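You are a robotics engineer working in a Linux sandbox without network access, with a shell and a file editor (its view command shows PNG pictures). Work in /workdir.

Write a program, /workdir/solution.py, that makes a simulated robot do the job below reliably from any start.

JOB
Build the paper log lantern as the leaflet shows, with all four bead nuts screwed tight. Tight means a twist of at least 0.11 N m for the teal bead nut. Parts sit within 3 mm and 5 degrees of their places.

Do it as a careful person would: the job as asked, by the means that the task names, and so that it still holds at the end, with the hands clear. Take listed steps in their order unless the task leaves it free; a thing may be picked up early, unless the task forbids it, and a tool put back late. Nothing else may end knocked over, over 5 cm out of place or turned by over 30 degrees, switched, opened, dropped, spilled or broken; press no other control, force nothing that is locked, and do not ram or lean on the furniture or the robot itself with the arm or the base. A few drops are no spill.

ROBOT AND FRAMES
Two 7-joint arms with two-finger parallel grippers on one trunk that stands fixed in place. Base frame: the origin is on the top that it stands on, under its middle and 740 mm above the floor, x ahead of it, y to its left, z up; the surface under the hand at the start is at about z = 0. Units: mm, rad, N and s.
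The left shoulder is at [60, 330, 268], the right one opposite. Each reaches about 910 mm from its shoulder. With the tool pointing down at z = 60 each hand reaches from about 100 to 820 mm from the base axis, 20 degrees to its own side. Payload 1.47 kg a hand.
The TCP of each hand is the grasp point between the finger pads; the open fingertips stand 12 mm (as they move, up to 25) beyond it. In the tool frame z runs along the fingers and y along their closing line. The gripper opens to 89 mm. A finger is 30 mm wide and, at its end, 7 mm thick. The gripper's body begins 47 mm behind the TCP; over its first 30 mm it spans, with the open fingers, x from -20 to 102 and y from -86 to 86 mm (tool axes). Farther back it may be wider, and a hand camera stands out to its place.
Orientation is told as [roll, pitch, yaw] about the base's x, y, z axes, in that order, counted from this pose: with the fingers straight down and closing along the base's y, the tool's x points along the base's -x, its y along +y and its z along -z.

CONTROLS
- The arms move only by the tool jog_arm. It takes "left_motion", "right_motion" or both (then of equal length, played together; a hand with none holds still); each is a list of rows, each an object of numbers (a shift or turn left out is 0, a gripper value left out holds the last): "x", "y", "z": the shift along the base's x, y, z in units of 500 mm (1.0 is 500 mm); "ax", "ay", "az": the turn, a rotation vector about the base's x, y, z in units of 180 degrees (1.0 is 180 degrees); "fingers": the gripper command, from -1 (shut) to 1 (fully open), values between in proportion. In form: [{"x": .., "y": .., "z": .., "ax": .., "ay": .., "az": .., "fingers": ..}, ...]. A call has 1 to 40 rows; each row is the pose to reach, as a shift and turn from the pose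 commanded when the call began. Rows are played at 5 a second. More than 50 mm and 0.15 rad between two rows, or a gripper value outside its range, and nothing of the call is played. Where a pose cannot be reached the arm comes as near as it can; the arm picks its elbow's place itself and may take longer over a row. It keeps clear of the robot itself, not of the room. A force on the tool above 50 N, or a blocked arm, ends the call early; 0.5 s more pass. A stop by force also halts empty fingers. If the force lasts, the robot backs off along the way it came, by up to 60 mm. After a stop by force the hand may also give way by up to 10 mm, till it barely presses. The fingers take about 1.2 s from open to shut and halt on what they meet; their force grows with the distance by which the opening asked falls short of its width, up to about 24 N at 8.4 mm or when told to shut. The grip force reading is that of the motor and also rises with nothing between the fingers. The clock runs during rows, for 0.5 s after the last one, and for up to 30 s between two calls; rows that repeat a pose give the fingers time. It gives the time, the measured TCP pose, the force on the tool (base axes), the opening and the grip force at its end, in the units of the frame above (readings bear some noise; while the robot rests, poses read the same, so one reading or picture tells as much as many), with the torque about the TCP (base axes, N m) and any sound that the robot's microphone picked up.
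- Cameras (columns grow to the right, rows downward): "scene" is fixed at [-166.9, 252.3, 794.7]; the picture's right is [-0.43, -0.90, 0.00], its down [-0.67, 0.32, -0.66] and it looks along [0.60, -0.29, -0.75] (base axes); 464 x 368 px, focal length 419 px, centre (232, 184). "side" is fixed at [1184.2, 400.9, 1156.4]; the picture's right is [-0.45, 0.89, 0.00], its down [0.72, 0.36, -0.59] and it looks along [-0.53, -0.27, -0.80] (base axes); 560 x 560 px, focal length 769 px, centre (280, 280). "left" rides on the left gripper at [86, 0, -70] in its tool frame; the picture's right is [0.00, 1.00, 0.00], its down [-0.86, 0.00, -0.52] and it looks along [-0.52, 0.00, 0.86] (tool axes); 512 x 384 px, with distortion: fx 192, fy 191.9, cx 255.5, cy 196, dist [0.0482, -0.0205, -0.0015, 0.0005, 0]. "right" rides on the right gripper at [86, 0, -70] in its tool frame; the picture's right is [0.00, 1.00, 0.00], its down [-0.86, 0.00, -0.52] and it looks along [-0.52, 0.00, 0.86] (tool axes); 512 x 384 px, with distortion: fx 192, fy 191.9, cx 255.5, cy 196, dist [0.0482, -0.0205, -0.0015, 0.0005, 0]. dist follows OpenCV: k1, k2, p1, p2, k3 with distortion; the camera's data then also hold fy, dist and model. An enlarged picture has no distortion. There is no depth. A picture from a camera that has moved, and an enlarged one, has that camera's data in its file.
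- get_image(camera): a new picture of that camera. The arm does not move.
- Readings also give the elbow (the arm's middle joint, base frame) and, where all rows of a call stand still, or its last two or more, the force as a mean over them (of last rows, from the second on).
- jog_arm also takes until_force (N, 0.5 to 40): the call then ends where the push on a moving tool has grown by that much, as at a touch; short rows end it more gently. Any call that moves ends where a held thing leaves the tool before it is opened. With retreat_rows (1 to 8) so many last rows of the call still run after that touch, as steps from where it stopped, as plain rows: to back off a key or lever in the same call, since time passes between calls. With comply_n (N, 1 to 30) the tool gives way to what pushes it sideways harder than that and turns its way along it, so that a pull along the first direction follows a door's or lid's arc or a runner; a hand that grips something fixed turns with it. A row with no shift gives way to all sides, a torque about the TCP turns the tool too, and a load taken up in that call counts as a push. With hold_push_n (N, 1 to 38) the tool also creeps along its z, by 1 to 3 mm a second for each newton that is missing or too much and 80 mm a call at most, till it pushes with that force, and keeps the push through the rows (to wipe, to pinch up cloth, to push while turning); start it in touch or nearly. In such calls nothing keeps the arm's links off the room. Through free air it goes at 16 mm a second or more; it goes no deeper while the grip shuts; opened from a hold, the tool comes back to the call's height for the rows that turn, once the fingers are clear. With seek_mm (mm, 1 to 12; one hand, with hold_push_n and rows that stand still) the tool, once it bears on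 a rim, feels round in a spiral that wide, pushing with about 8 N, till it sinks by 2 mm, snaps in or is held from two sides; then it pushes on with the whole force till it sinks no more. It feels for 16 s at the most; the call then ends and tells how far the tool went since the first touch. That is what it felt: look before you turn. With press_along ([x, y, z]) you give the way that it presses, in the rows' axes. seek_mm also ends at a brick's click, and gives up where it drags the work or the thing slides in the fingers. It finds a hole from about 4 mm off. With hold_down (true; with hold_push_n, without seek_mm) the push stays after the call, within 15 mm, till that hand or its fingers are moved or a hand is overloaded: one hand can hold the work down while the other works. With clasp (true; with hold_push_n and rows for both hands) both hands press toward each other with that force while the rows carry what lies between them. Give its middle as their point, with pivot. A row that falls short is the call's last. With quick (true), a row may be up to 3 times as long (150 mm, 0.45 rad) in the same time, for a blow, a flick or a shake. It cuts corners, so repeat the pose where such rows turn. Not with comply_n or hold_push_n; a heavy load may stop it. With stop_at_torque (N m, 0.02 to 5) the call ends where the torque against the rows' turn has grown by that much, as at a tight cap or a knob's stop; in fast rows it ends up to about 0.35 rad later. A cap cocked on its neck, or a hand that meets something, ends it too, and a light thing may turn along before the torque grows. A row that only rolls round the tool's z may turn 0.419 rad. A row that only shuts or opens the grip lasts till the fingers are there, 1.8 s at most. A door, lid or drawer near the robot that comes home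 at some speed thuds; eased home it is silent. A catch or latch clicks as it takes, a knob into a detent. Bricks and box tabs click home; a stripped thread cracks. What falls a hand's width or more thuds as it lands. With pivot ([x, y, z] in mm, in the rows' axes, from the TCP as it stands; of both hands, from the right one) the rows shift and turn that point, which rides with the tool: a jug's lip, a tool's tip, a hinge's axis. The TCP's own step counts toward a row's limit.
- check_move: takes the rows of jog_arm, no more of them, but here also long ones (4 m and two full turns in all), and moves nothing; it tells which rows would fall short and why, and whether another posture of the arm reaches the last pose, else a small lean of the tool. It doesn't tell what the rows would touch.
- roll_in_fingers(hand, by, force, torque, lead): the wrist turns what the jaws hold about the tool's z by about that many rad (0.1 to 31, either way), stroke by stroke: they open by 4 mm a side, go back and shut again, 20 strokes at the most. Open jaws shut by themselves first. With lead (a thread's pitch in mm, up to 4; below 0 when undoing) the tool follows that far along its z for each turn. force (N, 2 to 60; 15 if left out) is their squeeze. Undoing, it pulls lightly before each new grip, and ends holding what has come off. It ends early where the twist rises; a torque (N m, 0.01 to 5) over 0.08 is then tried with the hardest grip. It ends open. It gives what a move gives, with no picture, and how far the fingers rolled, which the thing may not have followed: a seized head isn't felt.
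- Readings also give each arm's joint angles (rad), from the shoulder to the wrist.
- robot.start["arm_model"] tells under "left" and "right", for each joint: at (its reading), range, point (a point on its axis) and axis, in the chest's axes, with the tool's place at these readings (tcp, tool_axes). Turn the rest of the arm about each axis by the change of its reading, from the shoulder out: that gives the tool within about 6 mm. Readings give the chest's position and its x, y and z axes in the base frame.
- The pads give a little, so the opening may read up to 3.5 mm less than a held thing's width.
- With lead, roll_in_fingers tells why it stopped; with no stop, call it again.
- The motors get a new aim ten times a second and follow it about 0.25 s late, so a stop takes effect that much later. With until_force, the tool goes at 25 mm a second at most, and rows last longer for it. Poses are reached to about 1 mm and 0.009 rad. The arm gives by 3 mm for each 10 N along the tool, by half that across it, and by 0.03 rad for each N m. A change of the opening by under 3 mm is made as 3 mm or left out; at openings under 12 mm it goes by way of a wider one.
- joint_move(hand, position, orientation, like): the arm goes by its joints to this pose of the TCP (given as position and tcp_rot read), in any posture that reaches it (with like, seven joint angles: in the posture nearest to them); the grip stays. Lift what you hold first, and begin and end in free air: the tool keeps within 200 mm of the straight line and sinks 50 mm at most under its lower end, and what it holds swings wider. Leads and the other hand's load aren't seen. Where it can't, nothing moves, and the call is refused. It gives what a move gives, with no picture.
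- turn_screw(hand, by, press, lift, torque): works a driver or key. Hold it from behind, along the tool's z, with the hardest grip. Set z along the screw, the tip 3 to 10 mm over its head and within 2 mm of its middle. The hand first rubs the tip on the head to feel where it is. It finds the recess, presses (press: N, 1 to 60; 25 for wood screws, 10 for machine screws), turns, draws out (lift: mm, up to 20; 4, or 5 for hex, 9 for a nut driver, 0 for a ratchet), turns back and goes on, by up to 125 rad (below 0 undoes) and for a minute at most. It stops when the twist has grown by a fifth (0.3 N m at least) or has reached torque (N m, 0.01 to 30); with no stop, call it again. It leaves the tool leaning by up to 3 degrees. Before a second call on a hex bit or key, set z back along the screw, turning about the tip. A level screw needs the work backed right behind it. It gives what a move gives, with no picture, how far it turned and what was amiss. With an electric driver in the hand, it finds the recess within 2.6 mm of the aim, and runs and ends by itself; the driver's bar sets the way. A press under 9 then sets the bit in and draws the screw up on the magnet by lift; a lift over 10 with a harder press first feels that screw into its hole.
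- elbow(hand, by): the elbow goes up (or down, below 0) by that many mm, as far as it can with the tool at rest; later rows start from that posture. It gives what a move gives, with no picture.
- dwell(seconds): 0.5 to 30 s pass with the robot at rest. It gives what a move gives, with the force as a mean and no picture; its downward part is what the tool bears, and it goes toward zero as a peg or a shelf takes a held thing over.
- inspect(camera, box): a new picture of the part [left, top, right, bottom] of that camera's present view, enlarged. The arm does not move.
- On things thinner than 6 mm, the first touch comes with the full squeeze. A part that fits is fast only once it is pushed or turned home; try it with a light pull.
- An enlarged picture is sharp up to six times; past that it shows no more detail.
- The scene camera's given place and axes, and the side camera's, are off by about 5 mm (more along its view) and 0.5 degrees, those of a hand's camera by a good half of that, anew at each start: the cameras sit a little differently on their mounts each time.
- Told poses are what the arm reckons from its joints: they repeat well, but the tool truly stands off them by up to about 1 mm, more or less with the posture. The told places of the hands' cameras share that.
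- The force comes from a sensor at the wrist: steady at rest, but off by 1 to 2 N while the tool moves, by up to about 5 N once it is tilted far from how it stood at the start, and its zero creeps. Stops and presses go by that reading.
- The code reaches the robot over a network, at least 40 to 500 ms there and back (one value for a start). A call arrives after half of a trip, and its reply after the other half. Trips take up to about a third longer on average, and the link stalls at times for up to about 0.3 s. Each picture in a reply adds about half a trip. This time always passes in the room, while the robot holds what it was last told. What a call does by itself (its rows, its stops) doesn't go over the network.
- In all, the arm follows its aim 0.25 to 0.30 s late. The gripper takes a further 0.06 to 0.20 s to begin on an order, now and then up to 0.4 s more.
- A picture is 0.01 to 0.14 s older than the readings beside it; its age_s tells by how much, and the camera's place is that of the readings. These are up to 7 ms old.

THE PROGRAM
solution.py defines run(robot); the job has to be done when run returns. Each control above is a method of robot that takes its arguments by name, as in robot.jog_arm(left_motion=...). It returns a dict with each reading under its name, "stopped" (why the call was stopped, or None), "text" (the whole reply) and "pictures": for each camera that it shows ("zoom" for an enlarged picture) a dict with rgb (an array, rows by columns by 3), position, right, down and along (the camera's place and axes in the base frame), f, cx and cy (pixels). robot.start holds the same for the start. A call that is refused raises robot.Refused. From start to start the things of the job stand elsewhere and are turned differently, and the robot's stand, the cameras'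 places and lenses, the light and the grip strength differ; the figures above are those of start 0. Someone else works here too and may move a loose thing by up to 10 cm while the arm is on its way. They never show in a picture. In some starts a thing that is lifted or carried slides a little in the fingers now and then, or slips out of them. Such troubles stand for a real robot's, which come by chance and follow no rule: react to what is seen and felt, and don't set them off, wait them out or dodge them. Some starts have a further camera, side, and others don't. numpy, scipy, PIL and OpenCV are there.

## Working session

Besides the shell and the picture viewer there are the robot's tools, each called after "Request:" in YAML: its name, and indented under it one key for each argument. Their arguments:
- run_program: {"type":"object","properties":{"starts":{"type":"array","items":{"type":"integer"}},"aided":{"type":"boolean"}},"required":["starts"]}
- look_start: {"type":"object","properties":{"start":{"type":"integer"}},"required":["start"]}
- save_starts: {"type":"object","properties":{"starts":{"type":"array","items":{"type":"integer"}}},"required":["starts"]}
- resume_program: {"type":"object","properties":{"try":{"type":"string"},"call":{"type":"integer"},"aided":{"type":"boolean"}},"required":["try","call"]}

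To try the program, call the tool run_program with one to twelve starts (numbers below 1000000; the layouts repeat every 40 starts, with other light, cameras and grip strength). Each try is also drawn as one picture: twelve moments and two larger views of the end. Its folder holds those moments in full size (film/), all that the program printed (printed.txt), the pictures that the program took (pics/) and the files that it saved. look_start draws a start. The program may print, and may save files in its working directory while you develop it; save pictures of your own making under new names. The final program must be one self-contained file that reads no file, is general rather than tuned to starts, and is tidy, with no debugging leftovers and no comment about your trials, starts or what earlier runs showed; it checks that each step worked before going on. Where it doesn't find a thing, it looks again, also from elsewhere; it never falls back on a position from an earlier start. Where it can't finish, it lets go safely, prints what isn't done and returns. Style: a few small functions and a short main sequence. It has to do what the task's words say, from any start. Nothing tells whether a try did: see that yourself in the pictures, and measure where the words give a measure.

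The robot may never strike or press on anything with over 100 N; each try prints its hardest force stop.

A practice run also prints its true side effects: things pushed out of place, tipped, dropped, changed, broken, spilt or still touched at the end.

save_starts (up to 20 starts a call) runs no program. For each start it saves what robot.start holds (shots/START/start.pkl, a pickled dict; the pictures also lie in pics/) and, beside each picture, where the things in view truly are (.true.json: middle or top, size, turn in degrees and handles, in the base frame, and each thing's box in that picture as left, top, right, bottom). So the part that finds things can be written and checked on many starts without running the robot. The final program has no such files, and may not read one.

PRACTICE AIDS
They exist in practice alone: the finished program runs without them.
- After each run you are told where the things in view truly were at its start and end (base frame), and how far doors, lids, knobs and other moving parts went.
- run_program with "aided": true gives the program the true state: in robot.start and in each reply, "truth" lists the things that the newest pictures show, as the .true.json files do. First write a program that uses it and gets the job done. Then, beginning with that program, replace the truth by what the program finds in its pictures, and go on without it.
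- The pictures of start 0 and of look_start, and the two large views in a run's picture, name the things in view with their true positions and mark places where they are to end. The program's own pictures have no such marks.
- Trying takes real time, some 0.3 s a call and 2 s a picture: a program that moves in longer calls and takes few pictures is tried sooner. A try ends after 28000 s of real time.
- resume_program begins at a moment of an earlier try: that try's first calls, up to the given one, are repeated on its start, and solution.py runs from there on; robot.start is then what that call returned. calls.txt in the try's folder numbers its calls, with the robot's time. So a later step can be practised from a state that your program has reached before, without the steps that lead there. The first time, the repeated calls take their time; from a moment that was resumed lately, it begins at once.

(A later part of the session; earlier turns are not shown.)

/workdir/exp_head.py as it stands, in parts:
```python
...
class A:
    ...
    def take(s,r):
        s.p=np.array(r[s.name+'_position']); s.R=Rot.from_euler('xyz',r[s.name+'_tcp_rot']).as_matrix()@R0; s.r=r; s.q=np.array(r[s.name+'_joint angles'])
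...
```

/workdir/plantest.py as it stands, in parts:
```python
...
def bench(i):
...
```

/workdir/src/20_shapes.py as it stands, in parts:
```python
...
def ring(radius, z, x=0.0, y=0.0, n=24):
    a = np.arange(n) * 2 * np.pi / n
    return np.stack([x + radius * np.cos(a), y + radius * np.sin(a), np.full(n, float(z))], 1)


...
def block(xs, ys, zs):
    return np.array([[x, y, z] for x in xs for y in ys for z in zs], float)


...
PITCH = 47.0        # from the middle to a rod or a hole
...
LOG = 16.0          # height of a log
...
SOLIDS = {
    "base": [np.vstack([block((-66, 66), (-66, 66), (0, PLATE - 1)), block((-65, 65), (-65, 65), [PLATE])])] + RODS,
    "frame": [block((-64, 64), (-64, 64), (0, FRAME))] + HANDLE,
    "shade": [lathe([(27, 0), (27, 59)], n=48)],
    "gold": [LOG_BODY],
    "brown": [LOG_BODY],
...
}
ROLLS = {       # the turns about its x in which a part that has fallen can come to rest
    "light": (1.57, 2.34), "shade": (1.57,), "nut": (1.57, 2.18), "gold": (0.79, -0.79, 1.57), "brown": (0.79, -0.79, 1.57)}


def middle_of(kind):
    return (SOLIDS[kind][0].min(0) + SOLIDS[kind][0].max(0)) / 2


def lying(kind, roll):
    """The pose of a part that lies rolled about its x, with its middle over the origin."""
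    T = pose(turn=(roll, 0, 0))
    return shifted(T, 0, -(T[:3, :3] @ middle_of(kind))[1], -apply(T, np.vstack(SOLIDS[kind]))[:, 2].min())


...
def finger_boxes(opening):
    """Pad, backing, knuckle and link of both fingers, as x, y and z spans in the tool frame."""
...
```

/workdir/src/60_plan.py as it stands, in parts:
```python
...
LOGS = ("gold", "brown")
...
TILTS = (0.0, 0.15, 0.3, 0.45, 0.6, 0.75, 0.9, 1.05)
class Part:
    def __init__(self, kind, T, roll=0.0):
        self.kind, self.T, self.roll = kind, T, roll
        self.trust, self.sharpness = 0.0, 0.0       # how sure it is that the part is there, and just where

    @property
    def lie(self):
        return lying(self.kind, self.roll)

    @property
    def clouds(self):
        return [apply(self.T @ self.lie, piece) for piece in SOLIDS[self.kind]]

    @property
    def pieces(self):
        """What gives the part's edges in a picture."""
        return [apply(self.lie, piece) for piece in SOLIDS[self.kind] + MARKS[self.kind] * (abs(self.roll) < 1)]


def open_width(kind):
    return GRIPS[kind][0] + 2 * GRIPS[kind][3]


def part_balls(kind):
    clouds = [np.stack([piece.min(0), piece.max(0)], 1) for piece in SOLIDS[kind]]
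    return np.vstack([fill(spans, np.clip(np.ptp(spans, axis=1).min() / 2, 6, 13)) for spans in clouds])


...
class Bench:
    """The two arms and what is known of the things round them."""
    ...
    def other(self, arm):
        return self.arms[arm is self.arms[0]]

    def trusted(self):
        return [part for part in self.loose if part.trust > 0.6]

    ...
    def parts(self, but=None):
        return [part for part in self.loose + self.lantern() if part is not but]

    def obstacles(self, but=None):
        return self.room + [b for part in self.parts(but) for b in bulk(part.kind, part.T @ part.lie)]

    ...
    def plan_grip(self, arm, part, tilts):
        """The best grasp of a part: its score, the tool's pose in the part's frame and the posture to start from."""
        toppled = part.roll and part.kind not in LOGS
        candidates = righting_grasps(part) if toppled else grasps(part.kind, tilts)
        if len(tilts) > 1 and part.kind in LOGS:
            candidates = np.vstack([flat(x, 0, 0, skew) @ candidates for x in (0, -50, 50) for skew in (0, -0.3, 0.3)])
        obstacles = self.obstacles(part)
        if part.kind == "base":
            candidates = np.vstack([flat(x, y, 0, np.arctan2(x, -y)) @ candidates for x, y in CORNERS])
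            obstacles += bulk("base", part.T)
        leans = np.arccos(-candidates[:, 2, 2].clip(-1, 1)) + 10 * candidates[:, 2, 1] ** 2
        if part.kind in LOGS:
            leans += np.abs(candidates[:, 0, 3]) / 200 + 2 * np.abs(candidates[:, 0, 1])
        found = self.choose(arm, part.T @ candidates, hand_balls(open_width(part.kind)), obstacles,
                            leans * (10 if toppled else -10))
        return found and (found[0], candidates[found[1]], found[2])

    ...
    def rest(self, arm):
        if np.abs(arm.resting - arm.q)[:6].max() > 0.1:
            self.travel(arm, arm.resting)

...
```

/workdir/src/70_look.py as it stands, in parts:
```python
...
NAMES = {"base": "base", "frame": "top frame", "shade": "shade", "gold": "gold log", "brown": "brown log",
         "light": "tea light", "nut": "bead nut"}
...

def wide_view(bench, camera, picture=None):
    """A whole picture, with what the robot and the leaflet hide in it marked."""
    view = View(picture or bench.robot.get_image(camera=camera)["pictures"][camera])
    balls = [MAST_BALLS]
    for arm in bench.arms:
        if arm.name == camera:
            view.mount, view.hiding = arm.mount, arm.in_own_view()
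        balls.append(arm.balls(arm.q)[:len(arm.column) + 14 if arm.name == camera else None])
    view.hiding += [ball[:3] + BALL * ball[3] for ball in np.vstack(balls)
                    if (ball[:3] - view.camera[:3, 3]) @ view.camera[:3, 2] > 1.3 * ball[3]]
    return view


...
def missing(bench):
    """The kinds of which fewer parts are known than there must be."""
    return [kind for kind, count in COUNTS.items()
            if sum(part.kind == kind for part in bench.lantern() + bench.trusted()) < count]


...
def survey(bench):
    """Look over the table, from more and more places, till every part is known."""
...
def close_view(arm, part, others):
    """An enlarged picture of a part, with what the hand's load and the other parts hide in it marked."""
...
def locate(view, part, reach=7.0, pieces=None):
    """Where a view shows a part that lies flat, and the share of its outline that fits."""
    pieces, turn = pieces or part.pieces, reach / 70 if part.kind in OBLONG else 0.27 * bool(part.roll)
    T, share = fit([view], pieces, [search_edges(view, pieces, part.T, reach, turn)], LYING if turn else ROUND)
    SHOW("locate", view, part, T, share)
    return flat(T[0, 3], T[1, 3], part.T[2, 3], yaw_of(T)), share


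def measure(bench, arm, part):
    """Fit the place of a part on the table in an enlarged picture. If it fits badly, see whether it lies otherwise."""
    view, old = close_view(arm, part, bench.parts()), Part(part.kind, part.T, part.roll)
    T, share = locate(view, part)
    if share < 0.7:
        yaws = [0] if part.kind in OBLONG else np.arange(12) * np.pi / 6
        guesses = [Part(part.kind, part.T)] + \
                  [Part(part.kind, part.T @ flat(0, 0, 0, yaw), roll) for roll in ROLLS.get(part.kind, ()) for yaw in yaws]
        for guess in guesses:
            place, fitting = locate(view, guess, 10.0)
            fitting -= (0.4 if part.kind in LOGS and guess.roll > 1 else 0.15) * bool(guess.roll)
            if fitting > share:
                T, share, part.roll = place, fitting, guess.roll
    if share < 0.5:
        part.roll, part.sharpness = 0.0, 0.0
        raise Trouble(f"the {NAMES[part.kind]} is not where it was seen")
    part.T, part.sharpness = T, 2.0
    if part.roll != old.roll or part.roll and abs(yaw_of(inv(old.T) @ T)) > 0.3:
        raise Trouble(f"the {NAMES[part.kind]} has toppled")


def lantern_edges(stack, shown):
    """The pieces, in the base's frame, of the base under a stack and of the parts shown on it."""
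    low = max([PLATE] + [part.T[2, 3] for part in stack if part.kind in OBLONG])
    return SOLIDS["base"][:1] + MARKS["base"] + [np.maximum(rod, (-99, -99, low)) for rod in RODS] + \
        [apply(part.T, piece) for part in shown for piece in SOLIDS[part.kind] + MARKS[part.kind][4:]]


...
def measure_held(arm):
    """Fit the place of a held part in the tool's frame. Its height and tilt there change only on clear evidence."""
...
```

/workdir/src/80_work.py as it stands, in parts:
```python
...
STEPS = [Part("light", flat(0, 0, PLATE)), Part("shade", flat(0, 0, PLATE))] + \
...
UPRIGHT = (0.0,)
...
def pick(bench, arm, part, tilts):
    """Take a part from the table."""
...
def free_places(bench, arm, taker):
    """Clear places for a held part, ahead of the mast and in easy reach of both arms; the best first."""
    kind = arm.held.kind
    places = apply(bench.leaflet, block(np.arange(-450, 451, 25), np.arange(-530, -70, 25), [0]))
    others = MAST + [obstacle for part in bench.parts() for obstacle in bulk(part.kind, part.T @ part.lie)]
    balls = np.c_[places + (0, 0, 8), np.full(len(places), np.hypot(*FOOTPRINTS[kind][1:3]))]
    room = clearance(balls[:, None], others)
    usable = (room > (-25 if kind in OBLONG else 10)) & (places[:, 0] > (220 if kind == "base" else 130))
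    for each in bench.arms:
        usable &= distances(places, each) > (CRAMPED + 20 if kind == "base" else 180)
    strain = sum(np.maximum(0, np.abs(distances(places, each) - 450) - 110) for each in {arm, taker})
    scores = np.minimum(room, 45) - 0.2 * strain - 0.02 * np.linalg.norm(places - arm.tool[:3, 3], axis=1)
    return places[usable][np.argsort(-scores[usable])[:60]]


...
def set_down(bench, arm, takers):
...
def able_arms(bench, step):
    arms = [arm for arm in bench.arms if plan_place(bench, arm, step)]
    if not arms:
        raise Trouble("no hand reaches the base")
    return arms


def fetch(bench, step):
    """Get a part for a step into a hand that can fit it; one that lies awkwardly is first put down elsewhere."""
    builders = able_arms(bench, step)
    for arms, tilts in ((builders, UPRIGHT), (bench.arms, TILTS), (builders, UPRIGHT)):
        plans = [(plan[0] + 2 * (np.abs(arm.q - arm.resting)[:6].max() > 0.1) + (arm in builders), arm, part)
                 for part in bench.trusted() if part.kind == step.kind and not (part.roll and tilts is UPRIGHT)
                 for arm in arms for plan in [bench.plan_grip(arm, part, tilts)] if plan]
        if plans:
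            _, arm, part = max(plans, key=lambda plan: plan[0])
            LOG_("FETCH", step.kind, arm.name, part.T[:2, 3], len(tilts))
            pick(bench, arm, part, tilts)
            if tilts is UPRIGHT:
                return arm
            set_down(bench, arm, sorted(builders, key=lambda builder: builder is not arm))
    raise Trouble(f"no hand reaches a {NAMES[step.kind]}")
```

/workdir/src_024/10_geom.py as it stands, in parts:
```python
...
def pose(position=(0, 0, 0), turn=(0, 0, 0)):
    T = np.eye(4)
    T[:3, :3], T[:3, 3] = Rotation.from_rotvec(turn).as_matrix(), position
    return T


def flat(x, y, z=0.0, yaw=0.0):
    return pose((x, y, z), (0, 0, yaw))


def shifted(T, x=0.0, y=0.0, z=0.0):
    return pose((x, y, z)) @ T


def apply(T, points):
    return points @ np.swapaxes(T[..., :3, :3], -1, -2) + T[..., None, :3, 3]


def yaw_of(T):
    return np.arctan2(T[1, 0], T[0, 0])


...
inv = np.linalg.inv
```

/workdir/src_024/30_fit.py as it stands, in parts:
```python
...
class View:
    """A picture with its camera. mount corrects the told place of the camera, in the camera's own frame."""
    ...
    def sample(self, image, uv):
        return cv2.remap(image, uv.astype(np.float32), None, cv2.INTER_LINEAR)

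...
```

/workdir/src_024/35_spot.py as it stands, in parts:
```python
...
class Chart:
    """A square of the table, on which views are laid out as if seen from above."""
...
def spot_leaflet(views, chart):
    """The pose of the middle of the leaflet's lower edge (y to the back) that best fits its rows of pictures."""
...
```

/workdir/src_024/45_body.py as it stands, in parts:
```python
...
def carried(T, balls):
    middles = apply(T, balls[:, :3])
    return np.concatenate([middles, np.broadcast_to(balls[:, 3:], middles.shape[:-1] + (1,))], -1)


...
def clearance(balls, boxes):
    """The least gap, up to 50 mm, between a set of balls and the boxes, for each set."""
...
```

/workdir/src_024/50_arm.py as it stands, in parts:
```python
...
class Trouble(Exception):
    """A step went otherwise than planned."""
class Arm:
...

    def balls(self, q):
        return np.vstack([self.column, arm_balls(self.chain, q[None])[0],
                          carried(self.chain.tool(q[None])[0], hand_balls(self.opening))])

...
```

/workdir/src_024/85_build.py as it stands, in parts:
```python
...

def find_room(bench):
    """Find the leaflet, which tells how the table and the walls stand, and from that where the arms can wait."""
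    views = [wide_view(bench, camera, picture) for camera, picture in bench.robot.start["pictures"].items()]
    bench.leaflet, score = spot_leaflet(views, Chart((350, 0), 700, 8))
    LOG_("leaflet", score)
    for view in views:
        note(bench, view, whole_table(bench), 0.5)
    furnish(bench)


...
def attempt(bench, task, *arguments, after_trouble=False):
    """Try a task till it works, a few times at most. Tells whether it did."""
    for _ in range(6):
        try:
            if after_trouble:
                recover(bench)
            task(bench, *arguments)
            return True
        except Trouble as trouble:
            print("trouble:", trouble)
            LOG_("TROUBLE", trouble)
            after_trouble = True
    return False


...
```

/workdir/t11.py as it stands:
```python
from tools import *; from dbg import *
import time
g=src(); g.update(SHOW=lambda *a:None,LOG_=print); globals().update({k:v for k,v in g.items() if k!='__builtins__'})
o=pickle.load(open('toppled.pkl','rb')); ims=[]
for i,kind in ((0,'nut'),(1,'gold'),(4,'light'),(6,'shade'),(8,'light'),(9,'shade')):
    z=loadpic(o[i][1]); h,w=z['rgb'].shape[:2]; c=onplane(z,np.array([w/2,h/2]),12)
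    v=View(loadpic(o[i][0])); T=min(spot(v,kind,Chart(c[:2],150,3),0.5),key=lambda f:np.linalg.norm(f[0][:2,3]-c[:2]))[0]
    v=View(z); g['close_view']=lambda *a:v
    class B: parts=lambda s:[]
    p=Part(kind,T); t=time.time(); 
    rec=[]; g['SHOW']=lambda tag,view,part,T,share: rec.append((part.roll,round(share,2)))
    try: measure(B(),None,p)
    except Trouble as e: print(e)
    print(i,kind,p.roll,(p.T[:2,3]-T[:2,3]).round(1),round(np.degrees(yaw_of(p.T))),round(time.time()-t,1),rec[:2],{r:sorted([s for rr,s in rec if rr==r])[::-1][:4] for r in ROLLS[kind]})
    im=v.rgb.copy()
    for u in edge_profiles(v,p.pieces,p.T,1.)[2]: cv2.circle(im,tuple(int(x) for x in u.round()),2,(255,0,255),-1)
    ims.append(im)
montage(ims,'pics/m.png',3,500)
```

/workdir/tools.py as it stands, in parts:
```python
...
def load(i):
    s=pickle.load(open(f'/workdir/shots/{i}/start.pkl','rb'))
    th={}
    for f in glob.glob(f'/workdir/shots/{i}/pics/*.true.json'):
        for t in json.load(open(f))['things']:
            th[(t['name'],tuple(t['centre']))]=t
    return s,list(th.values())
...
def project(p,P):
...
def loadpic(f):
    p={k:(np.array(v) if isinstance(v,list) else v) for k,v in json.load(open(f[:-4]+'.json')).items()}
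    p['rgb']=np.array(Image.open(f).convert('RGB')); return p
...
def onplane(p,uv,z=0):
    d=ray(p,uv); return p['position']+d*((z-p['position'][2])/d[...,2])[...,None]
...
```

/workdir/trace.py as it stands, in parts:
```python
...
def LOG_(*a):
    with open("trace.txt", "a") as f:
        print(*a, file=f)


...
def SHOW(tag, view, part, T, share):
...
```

View /workdir/pics/m.png

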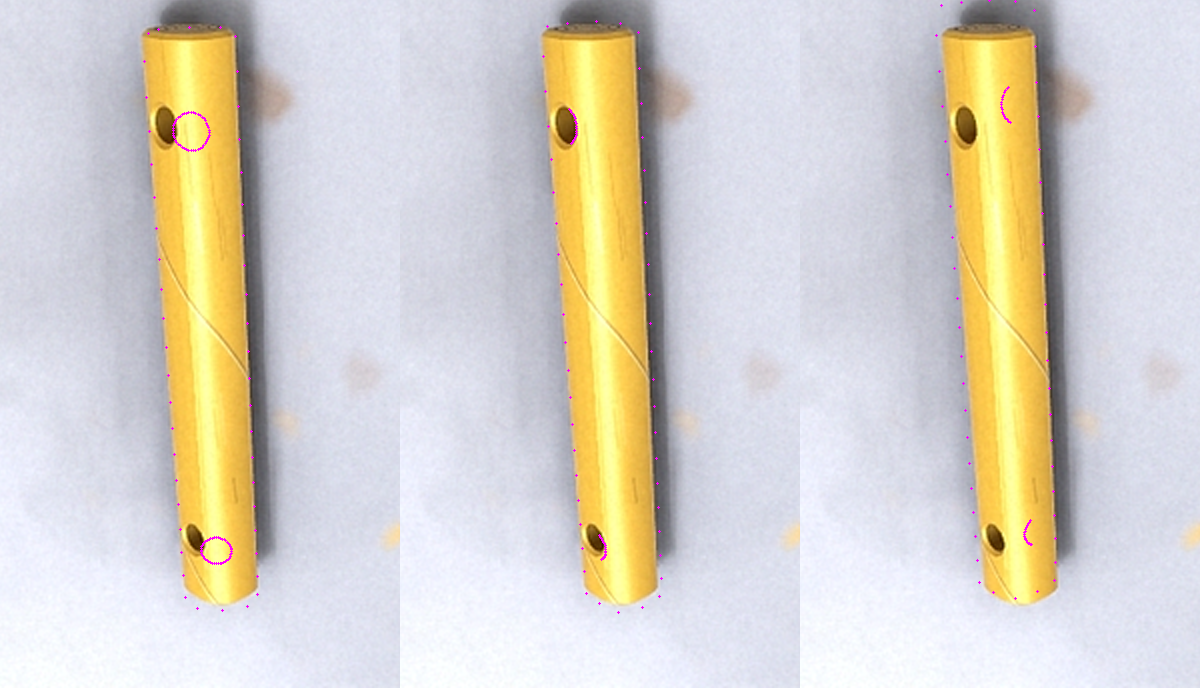

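```bash
cd /workdir; cat > t13.py <<'E'
from tools import *; from dbg import *
g=src(); g.update(SHOW=lambda *a:None,LOG_=print); globals().update({k:v for k,v in g.items() if k!='__builtins__'})
def dark(view,T,roll):
    spots=np.array([[ring(1.0,LOG,x+dx,n=6) for x in (-PITCH,PITCH)] for dx in (0,-9,9)])
    grey=view.sample(view.rgb,view.project(apply(T@lying('gold',roll),spots.reshape(3,-1,3)))).mean((1,2))
    return grey[0]/grey[1:].mean()
def mkview(d):
    v=View.__new__(View); v.__dict__.update(d['view']); v.rgb=cv2.imdecode(v.rgb,1)[...,::-1].copy(); return v
if __name__=='__main__':
    R={'gold':[],'brown':[]}
    for f in glob.glob('runs/024*/fits/*_locate_*.jpg'):
        if not f.endswith(('gold.jpg','brown.jpg')): continue
        d=pickle.load(open(f[:f.rfind('/')+4]+'.pkl','rb'))
        if abs(d['T'][2,3])>1 or d['share']<.5: continue
        v=mkview(d); R[d['kind']].append([dark(v,d['T'],r) for r in (0,.79,-.79)]+[d['share']])
    for k,r in R.items(): print(k,len(r),np.percentile(r,[0,5,50,95,100],axis=0).round(2))
    o=pickle.load(open('toppled.pkl','rb'))
    for i in (1,2):
        z=loadpic(o[i][1]); h,w=z['rgb'].shape[:2]; c=onplane(z,np.array([w/2,h/2]),12)
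        v=View(loadpic(o[1][0])); T=flat(282.15,213.9,0,np.radians(121))
        v=View(z); T,s=locate(v,Part('gold',T),10.); print(s,[dark(v,T,r) for r in (0,.79,-.79)])
E
python t13.py
```

```text
gold 43 [[0.14 0.97 0.97 0.71]
 [0.16 0.98 0.98 0.8 ]
 [0.23 0.99 0.99 0.99]
 [0.34 1.01 1.   1.  ]
 [0.4  1.01 1.02 1.  ]]
brown 32 [[0.11 0.96 0.97 0.78]
 [0.12 0.97 0.98 0.83]
 [0.2  0.99 0.99 0.96]
 [0.34 1.01 1.01 1.  ]
 [0.35 1.02 1.01 1.  ]]
0.5625 [np.float64(0.9952232341889051), np.float64(0.5274378207658902), np.float64(0.9936599423631125)]
0.5694444444444444 [np.float64(0.9969399464490629), np.float64(0.5238394964594808), np.float64(0.9938772133046502)]
```

```bash
cd /workdir; python - <<'E'
def sub(p,a,b):
    s=open(p).read(); assert s.count(a)==1,(p,a,s.count(a)); open(p,'w').write(s.replace(a,b))
sub('src/20_shapes.py','''ROLLS = {       # the turns about its x in which a part that has fallen can come to rest
    "light": (1.57, 2.34), "shade": (1.57,), "nut": (1.57, 2.18), "gold": (0.79, -0.79, 1.57), "brown": (0.79, -0.79, 1.57)}
''','''ROLLS = {"light": (1.57, 2.34), "shade": (1.57,), "nut": (1.57, 2.18)}     # how a round part can lie after a fall
''')
sub('src/60_plan.py',"MARKS[self.kind] * (abs(self.roll) < 1)]","MARKS[self.kind] * (not self.roll)]")
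s=open('src/70_look.py').read()
a=s.index('def measure(bench'); b=s.index('def lantern_edges')
s=s[:a]+'''def locate_log(view, part):
    """A log's place, the share that fits, and its roll, told by where its holes show dark; on its side they don't."""
    T, share = locate(view, part)
    if share < 0.7:
        T, share = locate(view, part, 12.0, SOLIDS[part.kind])
    spots = np.array([ring(1.0, LOG, x + off, n=6) for off in (0, -9, 9) for x in (-PITCH, PITCH)])
    for roll in (0.0, 0.79, -0.79):
        uv = view.project(apply(T @ lying(part.kind, roll), spots))
        holes, *beside = view.sample(view.rgb, uv).mean((1, 2)).reshape(3, 2)
        if (holes < 0.75 * np.min(beside, 0)).any():
            return T, share, roll
    return T, share - 0.25, 1.57


def locate_any_way(view, part):
    """A part's place, the share that fits and its roll. If it fits badly as it was, other ways of lying are tried."""
    fits = [(*locate(view, part), part.roll)]
    if fits[0][1] < 0.7:
        guesses = [(0.0, 0.0)] + [(roll, k * np.pi / 6) for roll in ROLLS.get(part.kind, ()) for k in range(12)]
        fits += [(*locate(view, Part(part.kind, part.T @ flat(0, 0, 0, yaw), roll), 10.0), roll) for roll, yaw in guesses]
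    return max(fits, key=lambda found: found[1] - 0.15 * (found[2] != part.roll))


def measure(bench, arm, part):
    """Fit the place of a part on the table in an enlarged picture."""
    T, share, roll = (locate_log if part.kind in LOGS else locate_any_way)(close_view(arm, part, bench.parts()), part)
    if share < 0.5:
        part.roll, part.sharpness = 0.0, 0.0
        raise Trouble(f"the {NAMES[part.kind]} is not where it was seen")
    surprise = roll != part.roll or roll and abs(yaw_of(inv(part.T) @ T)) > 0.3
    part.T, part.roll, part.sharpness = T, roll, 2.0
    if surprise:
        raise Trouble(f"the {NAMES[part.kind]} lies otherwise than it seemed")


'''+s[b:]
open('src/70_look.py','w').write(s)
E
python t11.py 2>&1 | sed 's/np.float64//g' | cut -c1-250; sed -i 's/for r in ROLLS\[kind\]/for r in ROLLS.get(kind,())/' t11.py;  python t11.py 2>&1 | sed 's/np.float64//g' | cut -c1-250
```

```text
the bead nut lies otherwise than it seemed
0 nut 2.18 [ 0.5 -2.4] 76 4.3 [(0.0, (0.54)), (0.0, (0.54))] {1.57: [(0.67), (0.56), (0.56), (0.56)], 2.18: [(0.9), (0.88), (0.6), (0.6)]}
the gold log lies otherwise than it seemed
Traceback (most recent call last):
  File "/workdir/t11.py", line 14, in <module>
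    print(i,kind,p.roll,(p.T[:2,3]-T[:2,3]).round(1),round(np.degrees(yaw_of(p.T))),round(time.time()-t,1),rec[:2],{r:sorted([s for rr,s in rec if rr==r])[::-1][:4] for r in ROLLS[kind]})
                                                                                                                                                                              ~~~~~^^^^^^
KeyError: 'gold'
the bead nut lies otherwise than it seemed
0 nut 2.18 [ 0.5 -2.4] 76 3.2 [(0.0, (0.54)), (0.0, (0.54))] {1.57: [(0.67), (0.56), (0.56), (0.56)], 2.18: [(0.9), (0.88), (0.6), (0.6)]}
the gold log lies otherwise than it seemed
1 gold 0.79 [ 1.5 -2.5] 121 0.2 [(0.0, (0.59)), (0.0, (0.94))] {}
the tea light lies otherwise than it seemed
4 light 2.34 [0.3 0.1] -54 3.6 [(0.0, (0.39)), (0.0, (0.39))] {1.57: [(0.43), (0.43), (0.42), (0.38)], 2.34: [(0.71), (0.67), (0.67), (0.62)]}
the shade lies otherwise than it seemed
6 shade 1.57 [-2.7 -1.1] 1 1.6 [(0.0, (0.26)), (0.0, (0.2))] {1.57: [(0.79), (0.79), (0.35), (0.33)]}
the tea light lies otherwise than it seemed
8 light 1.57 [-5.1  0.8] 97 3.2 [(0.0, (0.18)), (0.0, (0.14))] {1.57: [(0.78), (0.58), (0.53), (0.44)], 2.34: [(0.52), (0.5), (0.45), (0.43)]}
the shade lies otherwise than it seemed
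9 shade 1.57 [-1.4 -4.9] 70 1.7 [(0.0, (0.18)), (0.0, (0.19))] {1.57: [(0.73), (0.73), (0.6), (0.58)]}
```

```bash
cd /workdir; python - <<'E'
def sub(p,a,b):
    s=open(p).read(); assert s.count(a)==1,(p,a,s.count(a)); open(p,'w').write(s.replace(a,b))
sub('src/70_look.py','if fits[0][1] < 0.7:\n        guesses','if fits[0][1] < 0.8:\n        guesses')
s=open('src/80_work.py').read()
a=s.index('def fetch(')
s=s[:a]+'''def take(bench, parts, arms, tilts):
    """Pick up whichever of the parts one of the arms can grip best. Gives that arm; None if there is no grip."""
    plans = [(plan[0] + 2 * (not arm.rests), arm, part)
             for part in parts for arm in arms for plan in [bench.plan_grip(arm, part, tilts)] if plan]
    if not plans:
        return None
    _, arm, part = max(plans, key=lambda plan: plan[0])
    LOG_("FETCH", part.kind, arm.name, part.T[:2, 3], part.roll, len(tilts))
    pick(bench, arm, part, tilts)
    return arm


def neighbours(bench, parts):
    """The loose parts that lie close enough to these to be in the fingers' way."""
    bulks = [obstacle for part in parts for obstacle in part.bulk]
    return [other for other in bench.trusted() if other not in parts and
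            clearance(carried(other.T @ other.lie, part_balls(other.kind)), bulks) < 25]


def fetch(bench, step):
    """Get a part for a step into a hand that can fit it.
    One that lies awkwardly, or else a neighbour that is in the way, is first put down elsewhere."""
    builders = able_arms(bench, step)
    for _ in range(4):
        parts = [part for part in bench.trusted() if part.kind == step.kind]
        arm = take(bench, [part for part in parts if not part.roll], builders, UPRIGHT)
        if arm:
            return arm
        arm = take(bench, parts, bench.arms, TILTS) or take(bench, neighbours(bench, parts), bench.arms, TILTS)
        if not arm:
            break
        set_down(bench, arm, sorted(builders, key=lambda builder: builder is not arm))
    raise Trouble(f"no hand reaches a {NAMES[step.kind]}")
'''
open('src/80_work.py','w').write(s)
sub('src/80_work.py','for obstacle in bulk(part.kind, part.T @ part.lie)]','for obstacle in part.bulk]')
sub('src/60_plan.py','[b for part in self.parts(but) for b in bulk(part.kind, part.T @ part.lie)]','[obstacle for part in self.parts(but) for obstacle in part.bulk]')
sub('src/60_plan.py','''    @property
    def pieces(self):''','''    @property
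    def bulk(self):
        return bulk(self.kind, self.T @ self.lie)

    @property
    def pieces(self):''')
sub('src/60_plan.py','obstacles += bulk("base", part.T)','obstacles += part.bulk')
sub('src/60_plan.py','if np.abs(arm.resting - arm.q)[:6].max() > 0.1:','if not arm.rests:')
sub('src/50_arm.py','''    def balls(self, q):''','''    @property
    def rests(self):
        return np.abs(self.resting - self.q)[:6].max() < 0.1

    def balls(self, q):''')
sub('src/85_build.py','''    views = [wide_view(bench, camera, picture) for camera, picture in bench.robot.start["pictures"].items()]
    bench.leaflet, score = spot_leaflet(views, Chart((350, 0), 700, 8))
    LOG_("leaflet", score)
''','''    views = [wide_view(bench, camera) for camera in bench.cameras]
    bench.leaflet, score = spot_leaflet(views, Chart((350, 0), 700, 8))
    LOG_("leaflet", score)
    if score < 2.5:
        for arm in bench.arms:
            arm.roll(1.5 if arm.spin < 1.2 else -3.9)
        raise Trouble("the leaflet is not in view")
''')
sub('src/85_build.py','''    find_room(bench)
    done = attempt(bench, prepare) and''','''    done = attempt(bench, find_room) and attempt(bench, prepare) and''')
sub('src/85_build.py','for _ in range(6):\n        try','for _ in range(8):\n        try')
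sub('src/70_look.py','def wide_view(bench, camera, picture=None):','def wide_view(bench, camera):')
sub('src/70_look.py','View(picture or bench','View(bench')
E
cat > exp_topple.py <<'E'


_run = run
def run(robot):
    start = int(os.getcwd().split("start")[-1])
    if start < 1000 or start >= 2000:
        return _run(robot)
    bench = Bench(robot); find_room(bench); attempt(bench, prepare)
    rng = np.random.default_rng(start)
    def topple(bench, kind):
        arm = take(bench, [p for p in bench.trusted() if p.kind == kind and not getattr(p, "done", 0)], bench.arms, UPRIGHT)
        if not arm:
            return
        G = inv(arm.held.T)
        axis = G[:3, 0] if kind in LOGS else G[:3, 1]
        a = rng.choice([0.8, 1.2]) if kind in LOGS else 1.2
        if (pose(turn=axis * a) @ G)[2, 0] < -0.1: a = -a
        back = pose(turn=axis * a)
        pts = np.vstack(SOLIDS[kind] + [apply(G, block(*s)) for s in finger_boxes(open_width(kind))])
        arm.held.T = inv(shifted(back @ G, *-apply(back, middle_of(kind)[None])[0, :2], 6 + 10 * rng.random() - apply(back, pts)[:, 2].min()))
        set_down(bench, arm, [arm])
        bench.loose[-1].done = 1
        p = bench.loose[-1]
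        LOG_("NOTE", kind, [(t["tilt"]) for t in robot.get_image(camera=arm.name)["truth"] if np.hypot(*(t["centre"][:2] - p.T[:2, 3])) < 60])
    for kind in ("light", "shade", "gold", "gold", "nut", "nut"):
        attempt(bench, topple, kind)
    def fetch_down(bench, step):
        if step.kind in missing(bench):
            survey(bench)
        keep = [p for p in bench.loose if p.kind == step.kind and getattr(p, "fresh", 0)]
        arm = fetch(bench, step)
        measure_held(arm)
        set_down(bench, arm, [arm])
        bench.loose[-1].kind = "x"; bench.loose.pop(); 
    done = all(attempt(bench, add_part, step) for step in STEPS)
    attempt(bench, withdraw, after_trouble=not done)
    print(done, len(bench.built))
E
./build.sh exp_topple.py; python sim.py '[0,14]'
```

```text
0 OK rrrrrrlllllllllr base [436.  95.] False [] 325 21 []
14 OK lllllllrrrrrllllrl base [519. 106.] False [] 379 29 []
```

Request:
run_program:
  starts: [1000,1003,1012,1015]
  aided: true

```text
start 1000: the program ran to its end; ended at 612 s after 297 calls; force stops 0; side effects: none; picture: runs/025_start1000/film.png
truly, at the start (base frame, mm): lantern base middle [436.0, 95.0, 48.0], turned -93.0 degrees; battery tea light middle [690.0, -94.0, 18.0], turned -56.0 degrees; red card shade middle [376.0, -111.0, 30.0], turned -133.0 degrees; gold paper log middle [564.0, 28.0, 8.0], turned -86.0 degrees; gold paper log middle [629.0, 29.0, 8.0], turned -91.0 degrees; brown paper log middle [330.0, 27.0, 8.0], turned -89.0 degrees; brown paper log middle [262.0, 27.0, 8.0], turned -63.0 degrees; gold paper log middle [686.0, 80.0, 8.0], turned -92.0 degrees; gold paper log middle [800.0, 130.0, 8.0], turned 32.0 degrees; brown paper log middle [286.0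, -117.0, 8.0], turned -117.0 degrees; brown paper log middle [142.0, -10.0, 8.0], turned 153.0 degrees; lantern top frame middle [510.0, -139.0, 30.0], turned -76.0 degrees; teal bead nut middle [631.0, -76.0, 11.0], turned -13.0 degrees; teal bead nut middle [638.0, 140.0, 11.0], turned 149.0 degrees; teal bead nut middle [376.0, 204.0, 11.0], turned 128.0 degrees; teal bead nut middle [98.0, -123.0, 11.0], turned 178.0 degrees
truly, at the end (base frame, mm): 
trouble: there is no clear way for the arm
trouble: there is no clear way for the arm
trouble: there is no clear way for the arm
trouble: there is no clear way for the arm
trouble: there is no clear way for the arm
trouble: there is no clear way for the arm
trouble: there is no clear way for the arm
trouble: there is no clear way for the arm
trouble: there is no clear way for the arm
trouble: there is no clear way for the arm
trouble: there is no clear way for the arm
trouble: there is no clear way for the arm
trouble: there is no clear way for the arm
trouble: there is no clear way for the arm
trouble: there is no clear way for the arm
trouble: there is no clear way for the arm
trouble: the shade lies otherwise than it seemed
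trouble: the shade is gone from its place
trouble: the shade is gone from its place
trouble: the shade is gone from its place
trouble: the shade is gone from its place
trouble: the shade is gone from its place
trouble: the shade is gone from its place
trouble: the shade is gone from its place
False 1

start 1003: the program ran to its end; ended at 456 s after 197 calls; force stops 0; side effects: none; picture: runs/025_start1003/film.png
truly, at the start (base frame, mm): lantern base middle [450.0, 28.0, 48.0], turned 180.0 degrees; battery tea light middle [325.0, 8.0, 18.0], turned 31.0 degrees; red card shade middle [223.0, -78.0, 30.0], turned 164.0 degrees; gold paper log middle [605.0, 40.0, 8.0], turned 130.0 degrees; gold paper log middle [711.0, 216.0, 8.0], turned -179.0 degrees; brown paper log middle [509.0, 174.0, 8.0], turned -22.0 degrees; brown paper log middle [257.0, 174.0, 8.0], turned -55.0 degrees; gold paper log middle [636.0, -112.0, 8.0], turned 149.0 degrees; gold paper log middle [770.0, 74.0, 8.0], turned 34.0 degrees; brown paper log middle [194.0, -187.0, 8.0], turned 166.0 degrees; brown paper log middle [148.0, 127.0, 8.0], turned 68.0 degrees; lantern top frame middle [449.0, -142.0, 30.0], turned -179.0 degrees; teal bead nut middle [703.0, -196.0, 11.0], turned -173.0 degrees; teal bead nut middle [683.0, 16.0, 11.0], turned 179.0 degrees; teal bead nut middle [134.0, -66.0, 11.0], turned 17.0 degrees; teal bead nut middle [298.0, -64.0, 11.0], turned 167.0 degrees
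truly, at the end (base frame, mm): lantern base middle [450.0, 28.0, 48.0], turned 180.0 degrees; battery tea light middle [151.0, 21.0, 19.0], turned -64.0 degrees; red card shade middle [225.0, 19.0, 27.0], turned 151.0 degrees; gold paper log middle [550.0, 291.0, 9.0], turned 150.0 degrees; gold paper log middle [346.0, 267.0, 8.0], turned -180.0 degrees; brown paper log middle [509.0, 174.0, 8.0], turned -22.0 degrees; brown paper log middle [257.0, 174.0, 8.0], turned -55.0 degrees; gold paper log middle [636.0, -112.0, 8.0], turned 149.0 degrees; gold paper log middle [770.0, 74.0, 8.0], turned 34.0 degrees; brown paper log middle [194.0, -187.0, 8.0], turned 166.0 degrees; brown paper log middle [148.0, 127.0, 8.0], turned 68.0 degrees; lantern top frame middle [449.0, -142.0, 30.0], turned -179.0 degrees; teal bead nut middle [703.0, -196.0, 11.0], turned -173.0 degrees; teal bead nut middle [683.0, 16.0, 11.0], turned 179.0 degrees; teal bead nut middle [199.0, -97.0, 11.0], turned -57.0 degrees; teal bead nut middle [400.0, 199.0, 13.0], turned -17.0 degrees
trouble: the tea light lies otherwise than it seemed
trouble: there is no clear way for the arm
trouble: there is no clear way for the arm
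trouble: there is no clear way for the arm
trouble: there is no clear way for the arm
trouble: there is no clear way for the arm
trouble: there is no clear way for the arm
trouble: there is no clear way for the arm
False 0

start 1012: the program ran to its end; ended at 554 s after 298 calls; force stops 0; side effects: none; picture: runs/025_start1012/film.png
truly, at the start (base frame, mm): lantern base middle [407.0, 153.0, 48.0], turned -40.0 degrees; battery tea light middle [305.0, -6.0, 18.0], turned 3.0 degrees; red card shade middle [552.0, -160.0, 30.0], turned -89.0 degrees; gold paper log middle [698.0, 161.0, 8.0], turned -58.0 degrees; gold paper log middle [694.0, -206.0, 8.0], turned -132.0 degrees; brown paper log middle [109.0, -46.0, 8.0], turned -74.0 degrees; brown paper log middle [252.0, 110.0, 8.0], turned -96.0 degrees; gold paper log middle [554.0, 104.0, 8.0], turned 118.0 degrees; gold paper log middle [681.0, 23.0, 8.0], turned -169.0 degrees; brown paper log middle [225.0, -126.0, 8.0], turned 41.0 degrees; brown paper log middle [169.0, 69.0, 8.0], turned -82.0 degrees; lantern top frame middle [440.0, -110.0, 30.0], turned 3.0 degrees; teal bead nut middle [559.0, -50.0, 11.0], turned 150.0 degrees; teal bead nut middle [511.0, 0.0, 11.0], turned -27.0 degrees; teal bead nut middle [408.0, -221.0, 11.0], turned 87.0 degrees; teal bead nut middle [329.0, -85.0, 11.0], turned 177.0 degrees
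truly, at the end (base frame, mm): lantern base middle [407.0, 153.0, 48.0], turned -40.0 degrees; battery tea light middle [408.0, 153.0, 32.0], turned -71.0 degrees; red card shade middle [408.0, 152.0, 44.0], turned 69.0 degrees; gold paper log middle [698.0, 161.0, 8.0], turned -58.0 degrees; gold paper log middle [377.0, 116.0, 22.0], turned 141.0 degrees; brown paper log middle [109.0, -46.0, 8.0], turned -74.0 degrees; brown paper log middle [252.0, 110.0, 8.0], turned -96.0 degrees; gold paper log middle [240.0, 278.0, 9.0], turned -121.0 degrees; gold paper log middle [681.0, 23.0, 8.0], turned -169.0 degrees; brown paper log middle [225.0, -126.0, 8.0], turned 41.0 degrees; brown paper log middle [169.0, 69.0, 8.0], turned -82.0 degrees; lantern top frame middle [440.0, -110.0, 30.0], turned 3.0 degrees; teal bead nut middle [649.0, -11.0, 13.0], turned -73.0 degrees; teal bead nut middle [382.0, 31.0, 11.0], turned 30.0 degrees; teal bead nut middle [408.0, -221.0, 11.0], turned 87.0 degrees; teal bead nut middle [329.0, -85.0, 11.0], turned 177.0 degrees
trouble: the tea light is not where it was seen
trouble: the tea light lies otherwise than it seemed
trouble: the shade lies otherwise than it seemed
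trouble: the gold log is not where it was seen
trouble: joint_move was refused: it found no way there; nothing moved
trouble: joint_move was refused: it found no way there; nothing moved
trouble: joint_move was refused: it found no way there; nothing moved
trouble: joint_move was refused: it found no way there; nothing moved
trouble: joint_move was refused: it found no way there; nothing moved
trouble: joint_move was refused: it found no way there; nothing moved
trouble: joint_move was refused: it found no way there; nothing moved
trouble: joint_move was refused: it found no way there; nothing moved
False 3

start 1015: the program ran to its end; ended at 221 s after 120 calls; force stops 0; side effects: ln shade is still touched; picture: runs/025_start1015/film.png
truly, at the start (base frame, mm): lantern base middle [413.0, 94.0, 48.0], turned -158.0 degrees; battery tea light middle [767.0, -127.0, 18.0], turned -86.0 degrees; red card shade middle [597.0, -90.0, 30.0], turned 114.0 degrees; gold paper log middle [554.0, 108.0, 8.0], turned -76.0 degrees; gold paper log middle [654.0, 63.0, 8.0], turned 112.0 degrees; brown paper log middle [224.0, -158.0, 8.0], turned -108.0 degrees; brown paper log middle [287.0, 12.0, 8.0], turned -76.0 degrees; gold paper log middle [722.0, -45.0, 8.0], turned 18.0 degrees; gold paper log middle [755.0, 88.0, 8.0], turned -64.0 degrees; brown paper log middle [203.0, 5.0, 8.0], turned -96.0 degrees; brown paper log middle [107.0, -143.0, 8.0], turned 75.0 degrees; lantern top frame middle [455.0, -145.0, 30.0], turned 8.0 degrees; teal bead nut middle [683.0, -220.0, 11.0], turned -53.0 degrees; teal bead nut middle [629.0, -215.0, 11.0], turned -60.0 degrees; teal bead nut middle [137.0, 120.0, 11.0], turned -115.0 degrees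; teal bead nut middle [329.0, -106.0, 11.0], turned 151.0 degrees
truly, at the end (base frame, mm): lantern base middle [413.0, 94.0, 48.0], turned -158.0 degrees; battery tea light middle [767.0, -127.0, 18.0], turned -86.0 degrees; red card shade middle [750.0, -131.0, 169.0], turned -110.0 degrees; gold paper log middle [554.0, 108.0, 8.0], turned -76.0 degrees; gold paper log middle [654.0, 63.0, 8.0], turned 112.0 degrees; brown paper log middle [224.0, -158.0, 8.0], turned -108.0 degrees; brown paper log middle [287.0, 12.0, 8.0], turned -76.0 degrees; gold paper log middle [722.0, -45.0, 8.0], turned 18.0 degrees; gold paper log middle [755.0, 88.0, 8.0], turned -64.0 degrees; brown paper log middle [203.0, 5.0, 8.0], turned -96.0 degrees; brown paper log middle [107.0, -143.0, 8.0], turned 75.0 degrees; lantern top frame middle [455.0, -145.0, 30.0], turned 8.0 degrees; teal bead nut middle [683.0, -220.0, 11.0], turned -53.0 degrees; teal bead nut middle [629.0, -215.0, 11.0], turned -60.0 degrees; teal bead nut middle [137.0, 120.0, 11.0], turned -115.0 degrees; teal bead nut middle [329.0, -106.0, 11.0], turned 151.0 degrees
trouble: there is no clear way for the arm
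trouble: there is no clear way for the arm
trouble: there is no clear way for the arm
trouble: there is no clear way for the arm
trouble: there is no clear way for the arm
trouble: there is no clear way for the arm
trouble: there is no clear way for the arm
trouble: there is no clear way for the arm
trouble: the gold log is not where it was seen
trouble: there is no clear way for the arm
trouble: there is no clear way for the arm
trouble: there is no clear way for the arm
trouble: there is no clear way for the arm
trouble: there is no clear way for the arm
trouble: there is no clear way for the arm
trouble: there is no clear way for the arm
trouble: the gold log is out of this hand's reach
trouble: there is no clear way for the arm
trouble: there is no clear way for the arm
trouble: there is no clear way for the arm
trouble: there is no clear way for the arm
trouble: there is no clear way for the arm
trouble: there is no clear way for the arm
trouble: there is no clear way for the arm
trouble: the bead nut lies otherwise than it seemed
trouble: there is no clear way for the arm
trouble: there is no clear way for the arm
trouble: there is no clear way for the arm
trouble: there is no clear way for the arm
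trouble: there is no clear way for the arm
trouble: there is no clear way for the arm
trouble: there is no clear way for the arm
trouble: the bead nut lies otherwise than it seemed
trouble: there is no clear way for the arm
trouble: there is no clear way for the arm
trouble: there is no clear way for the arm
trouble: there is no clear way for the arm
trouble: there is no clear way for the arm
trouble: there is no clear way for the arm
trouble: there is no clear way for the arm
trouble: the tea light lies otherwise than it seemed
trouble: there is no clear way for the arm
trouble: there is no clear way for the arm
trouble: there is no clear way for the arm
trouble: there is no clear way for the arm
trouble: there is no clear way for the arm
trouble: there is no clear way for the arm
trouble: there is no clear way for the arm
trouble: there is no clear way for the arm
trouble: there is no clear way for the arm
trouble: there is no clear way for the arm
trouble: there is no clear way for the arm
trouble: there is no clear way for the arm
trouble: there is no clear way for the arm
trouble: there is no clear way for the arm
trouble: there is no clear way for the arm
False 0
```

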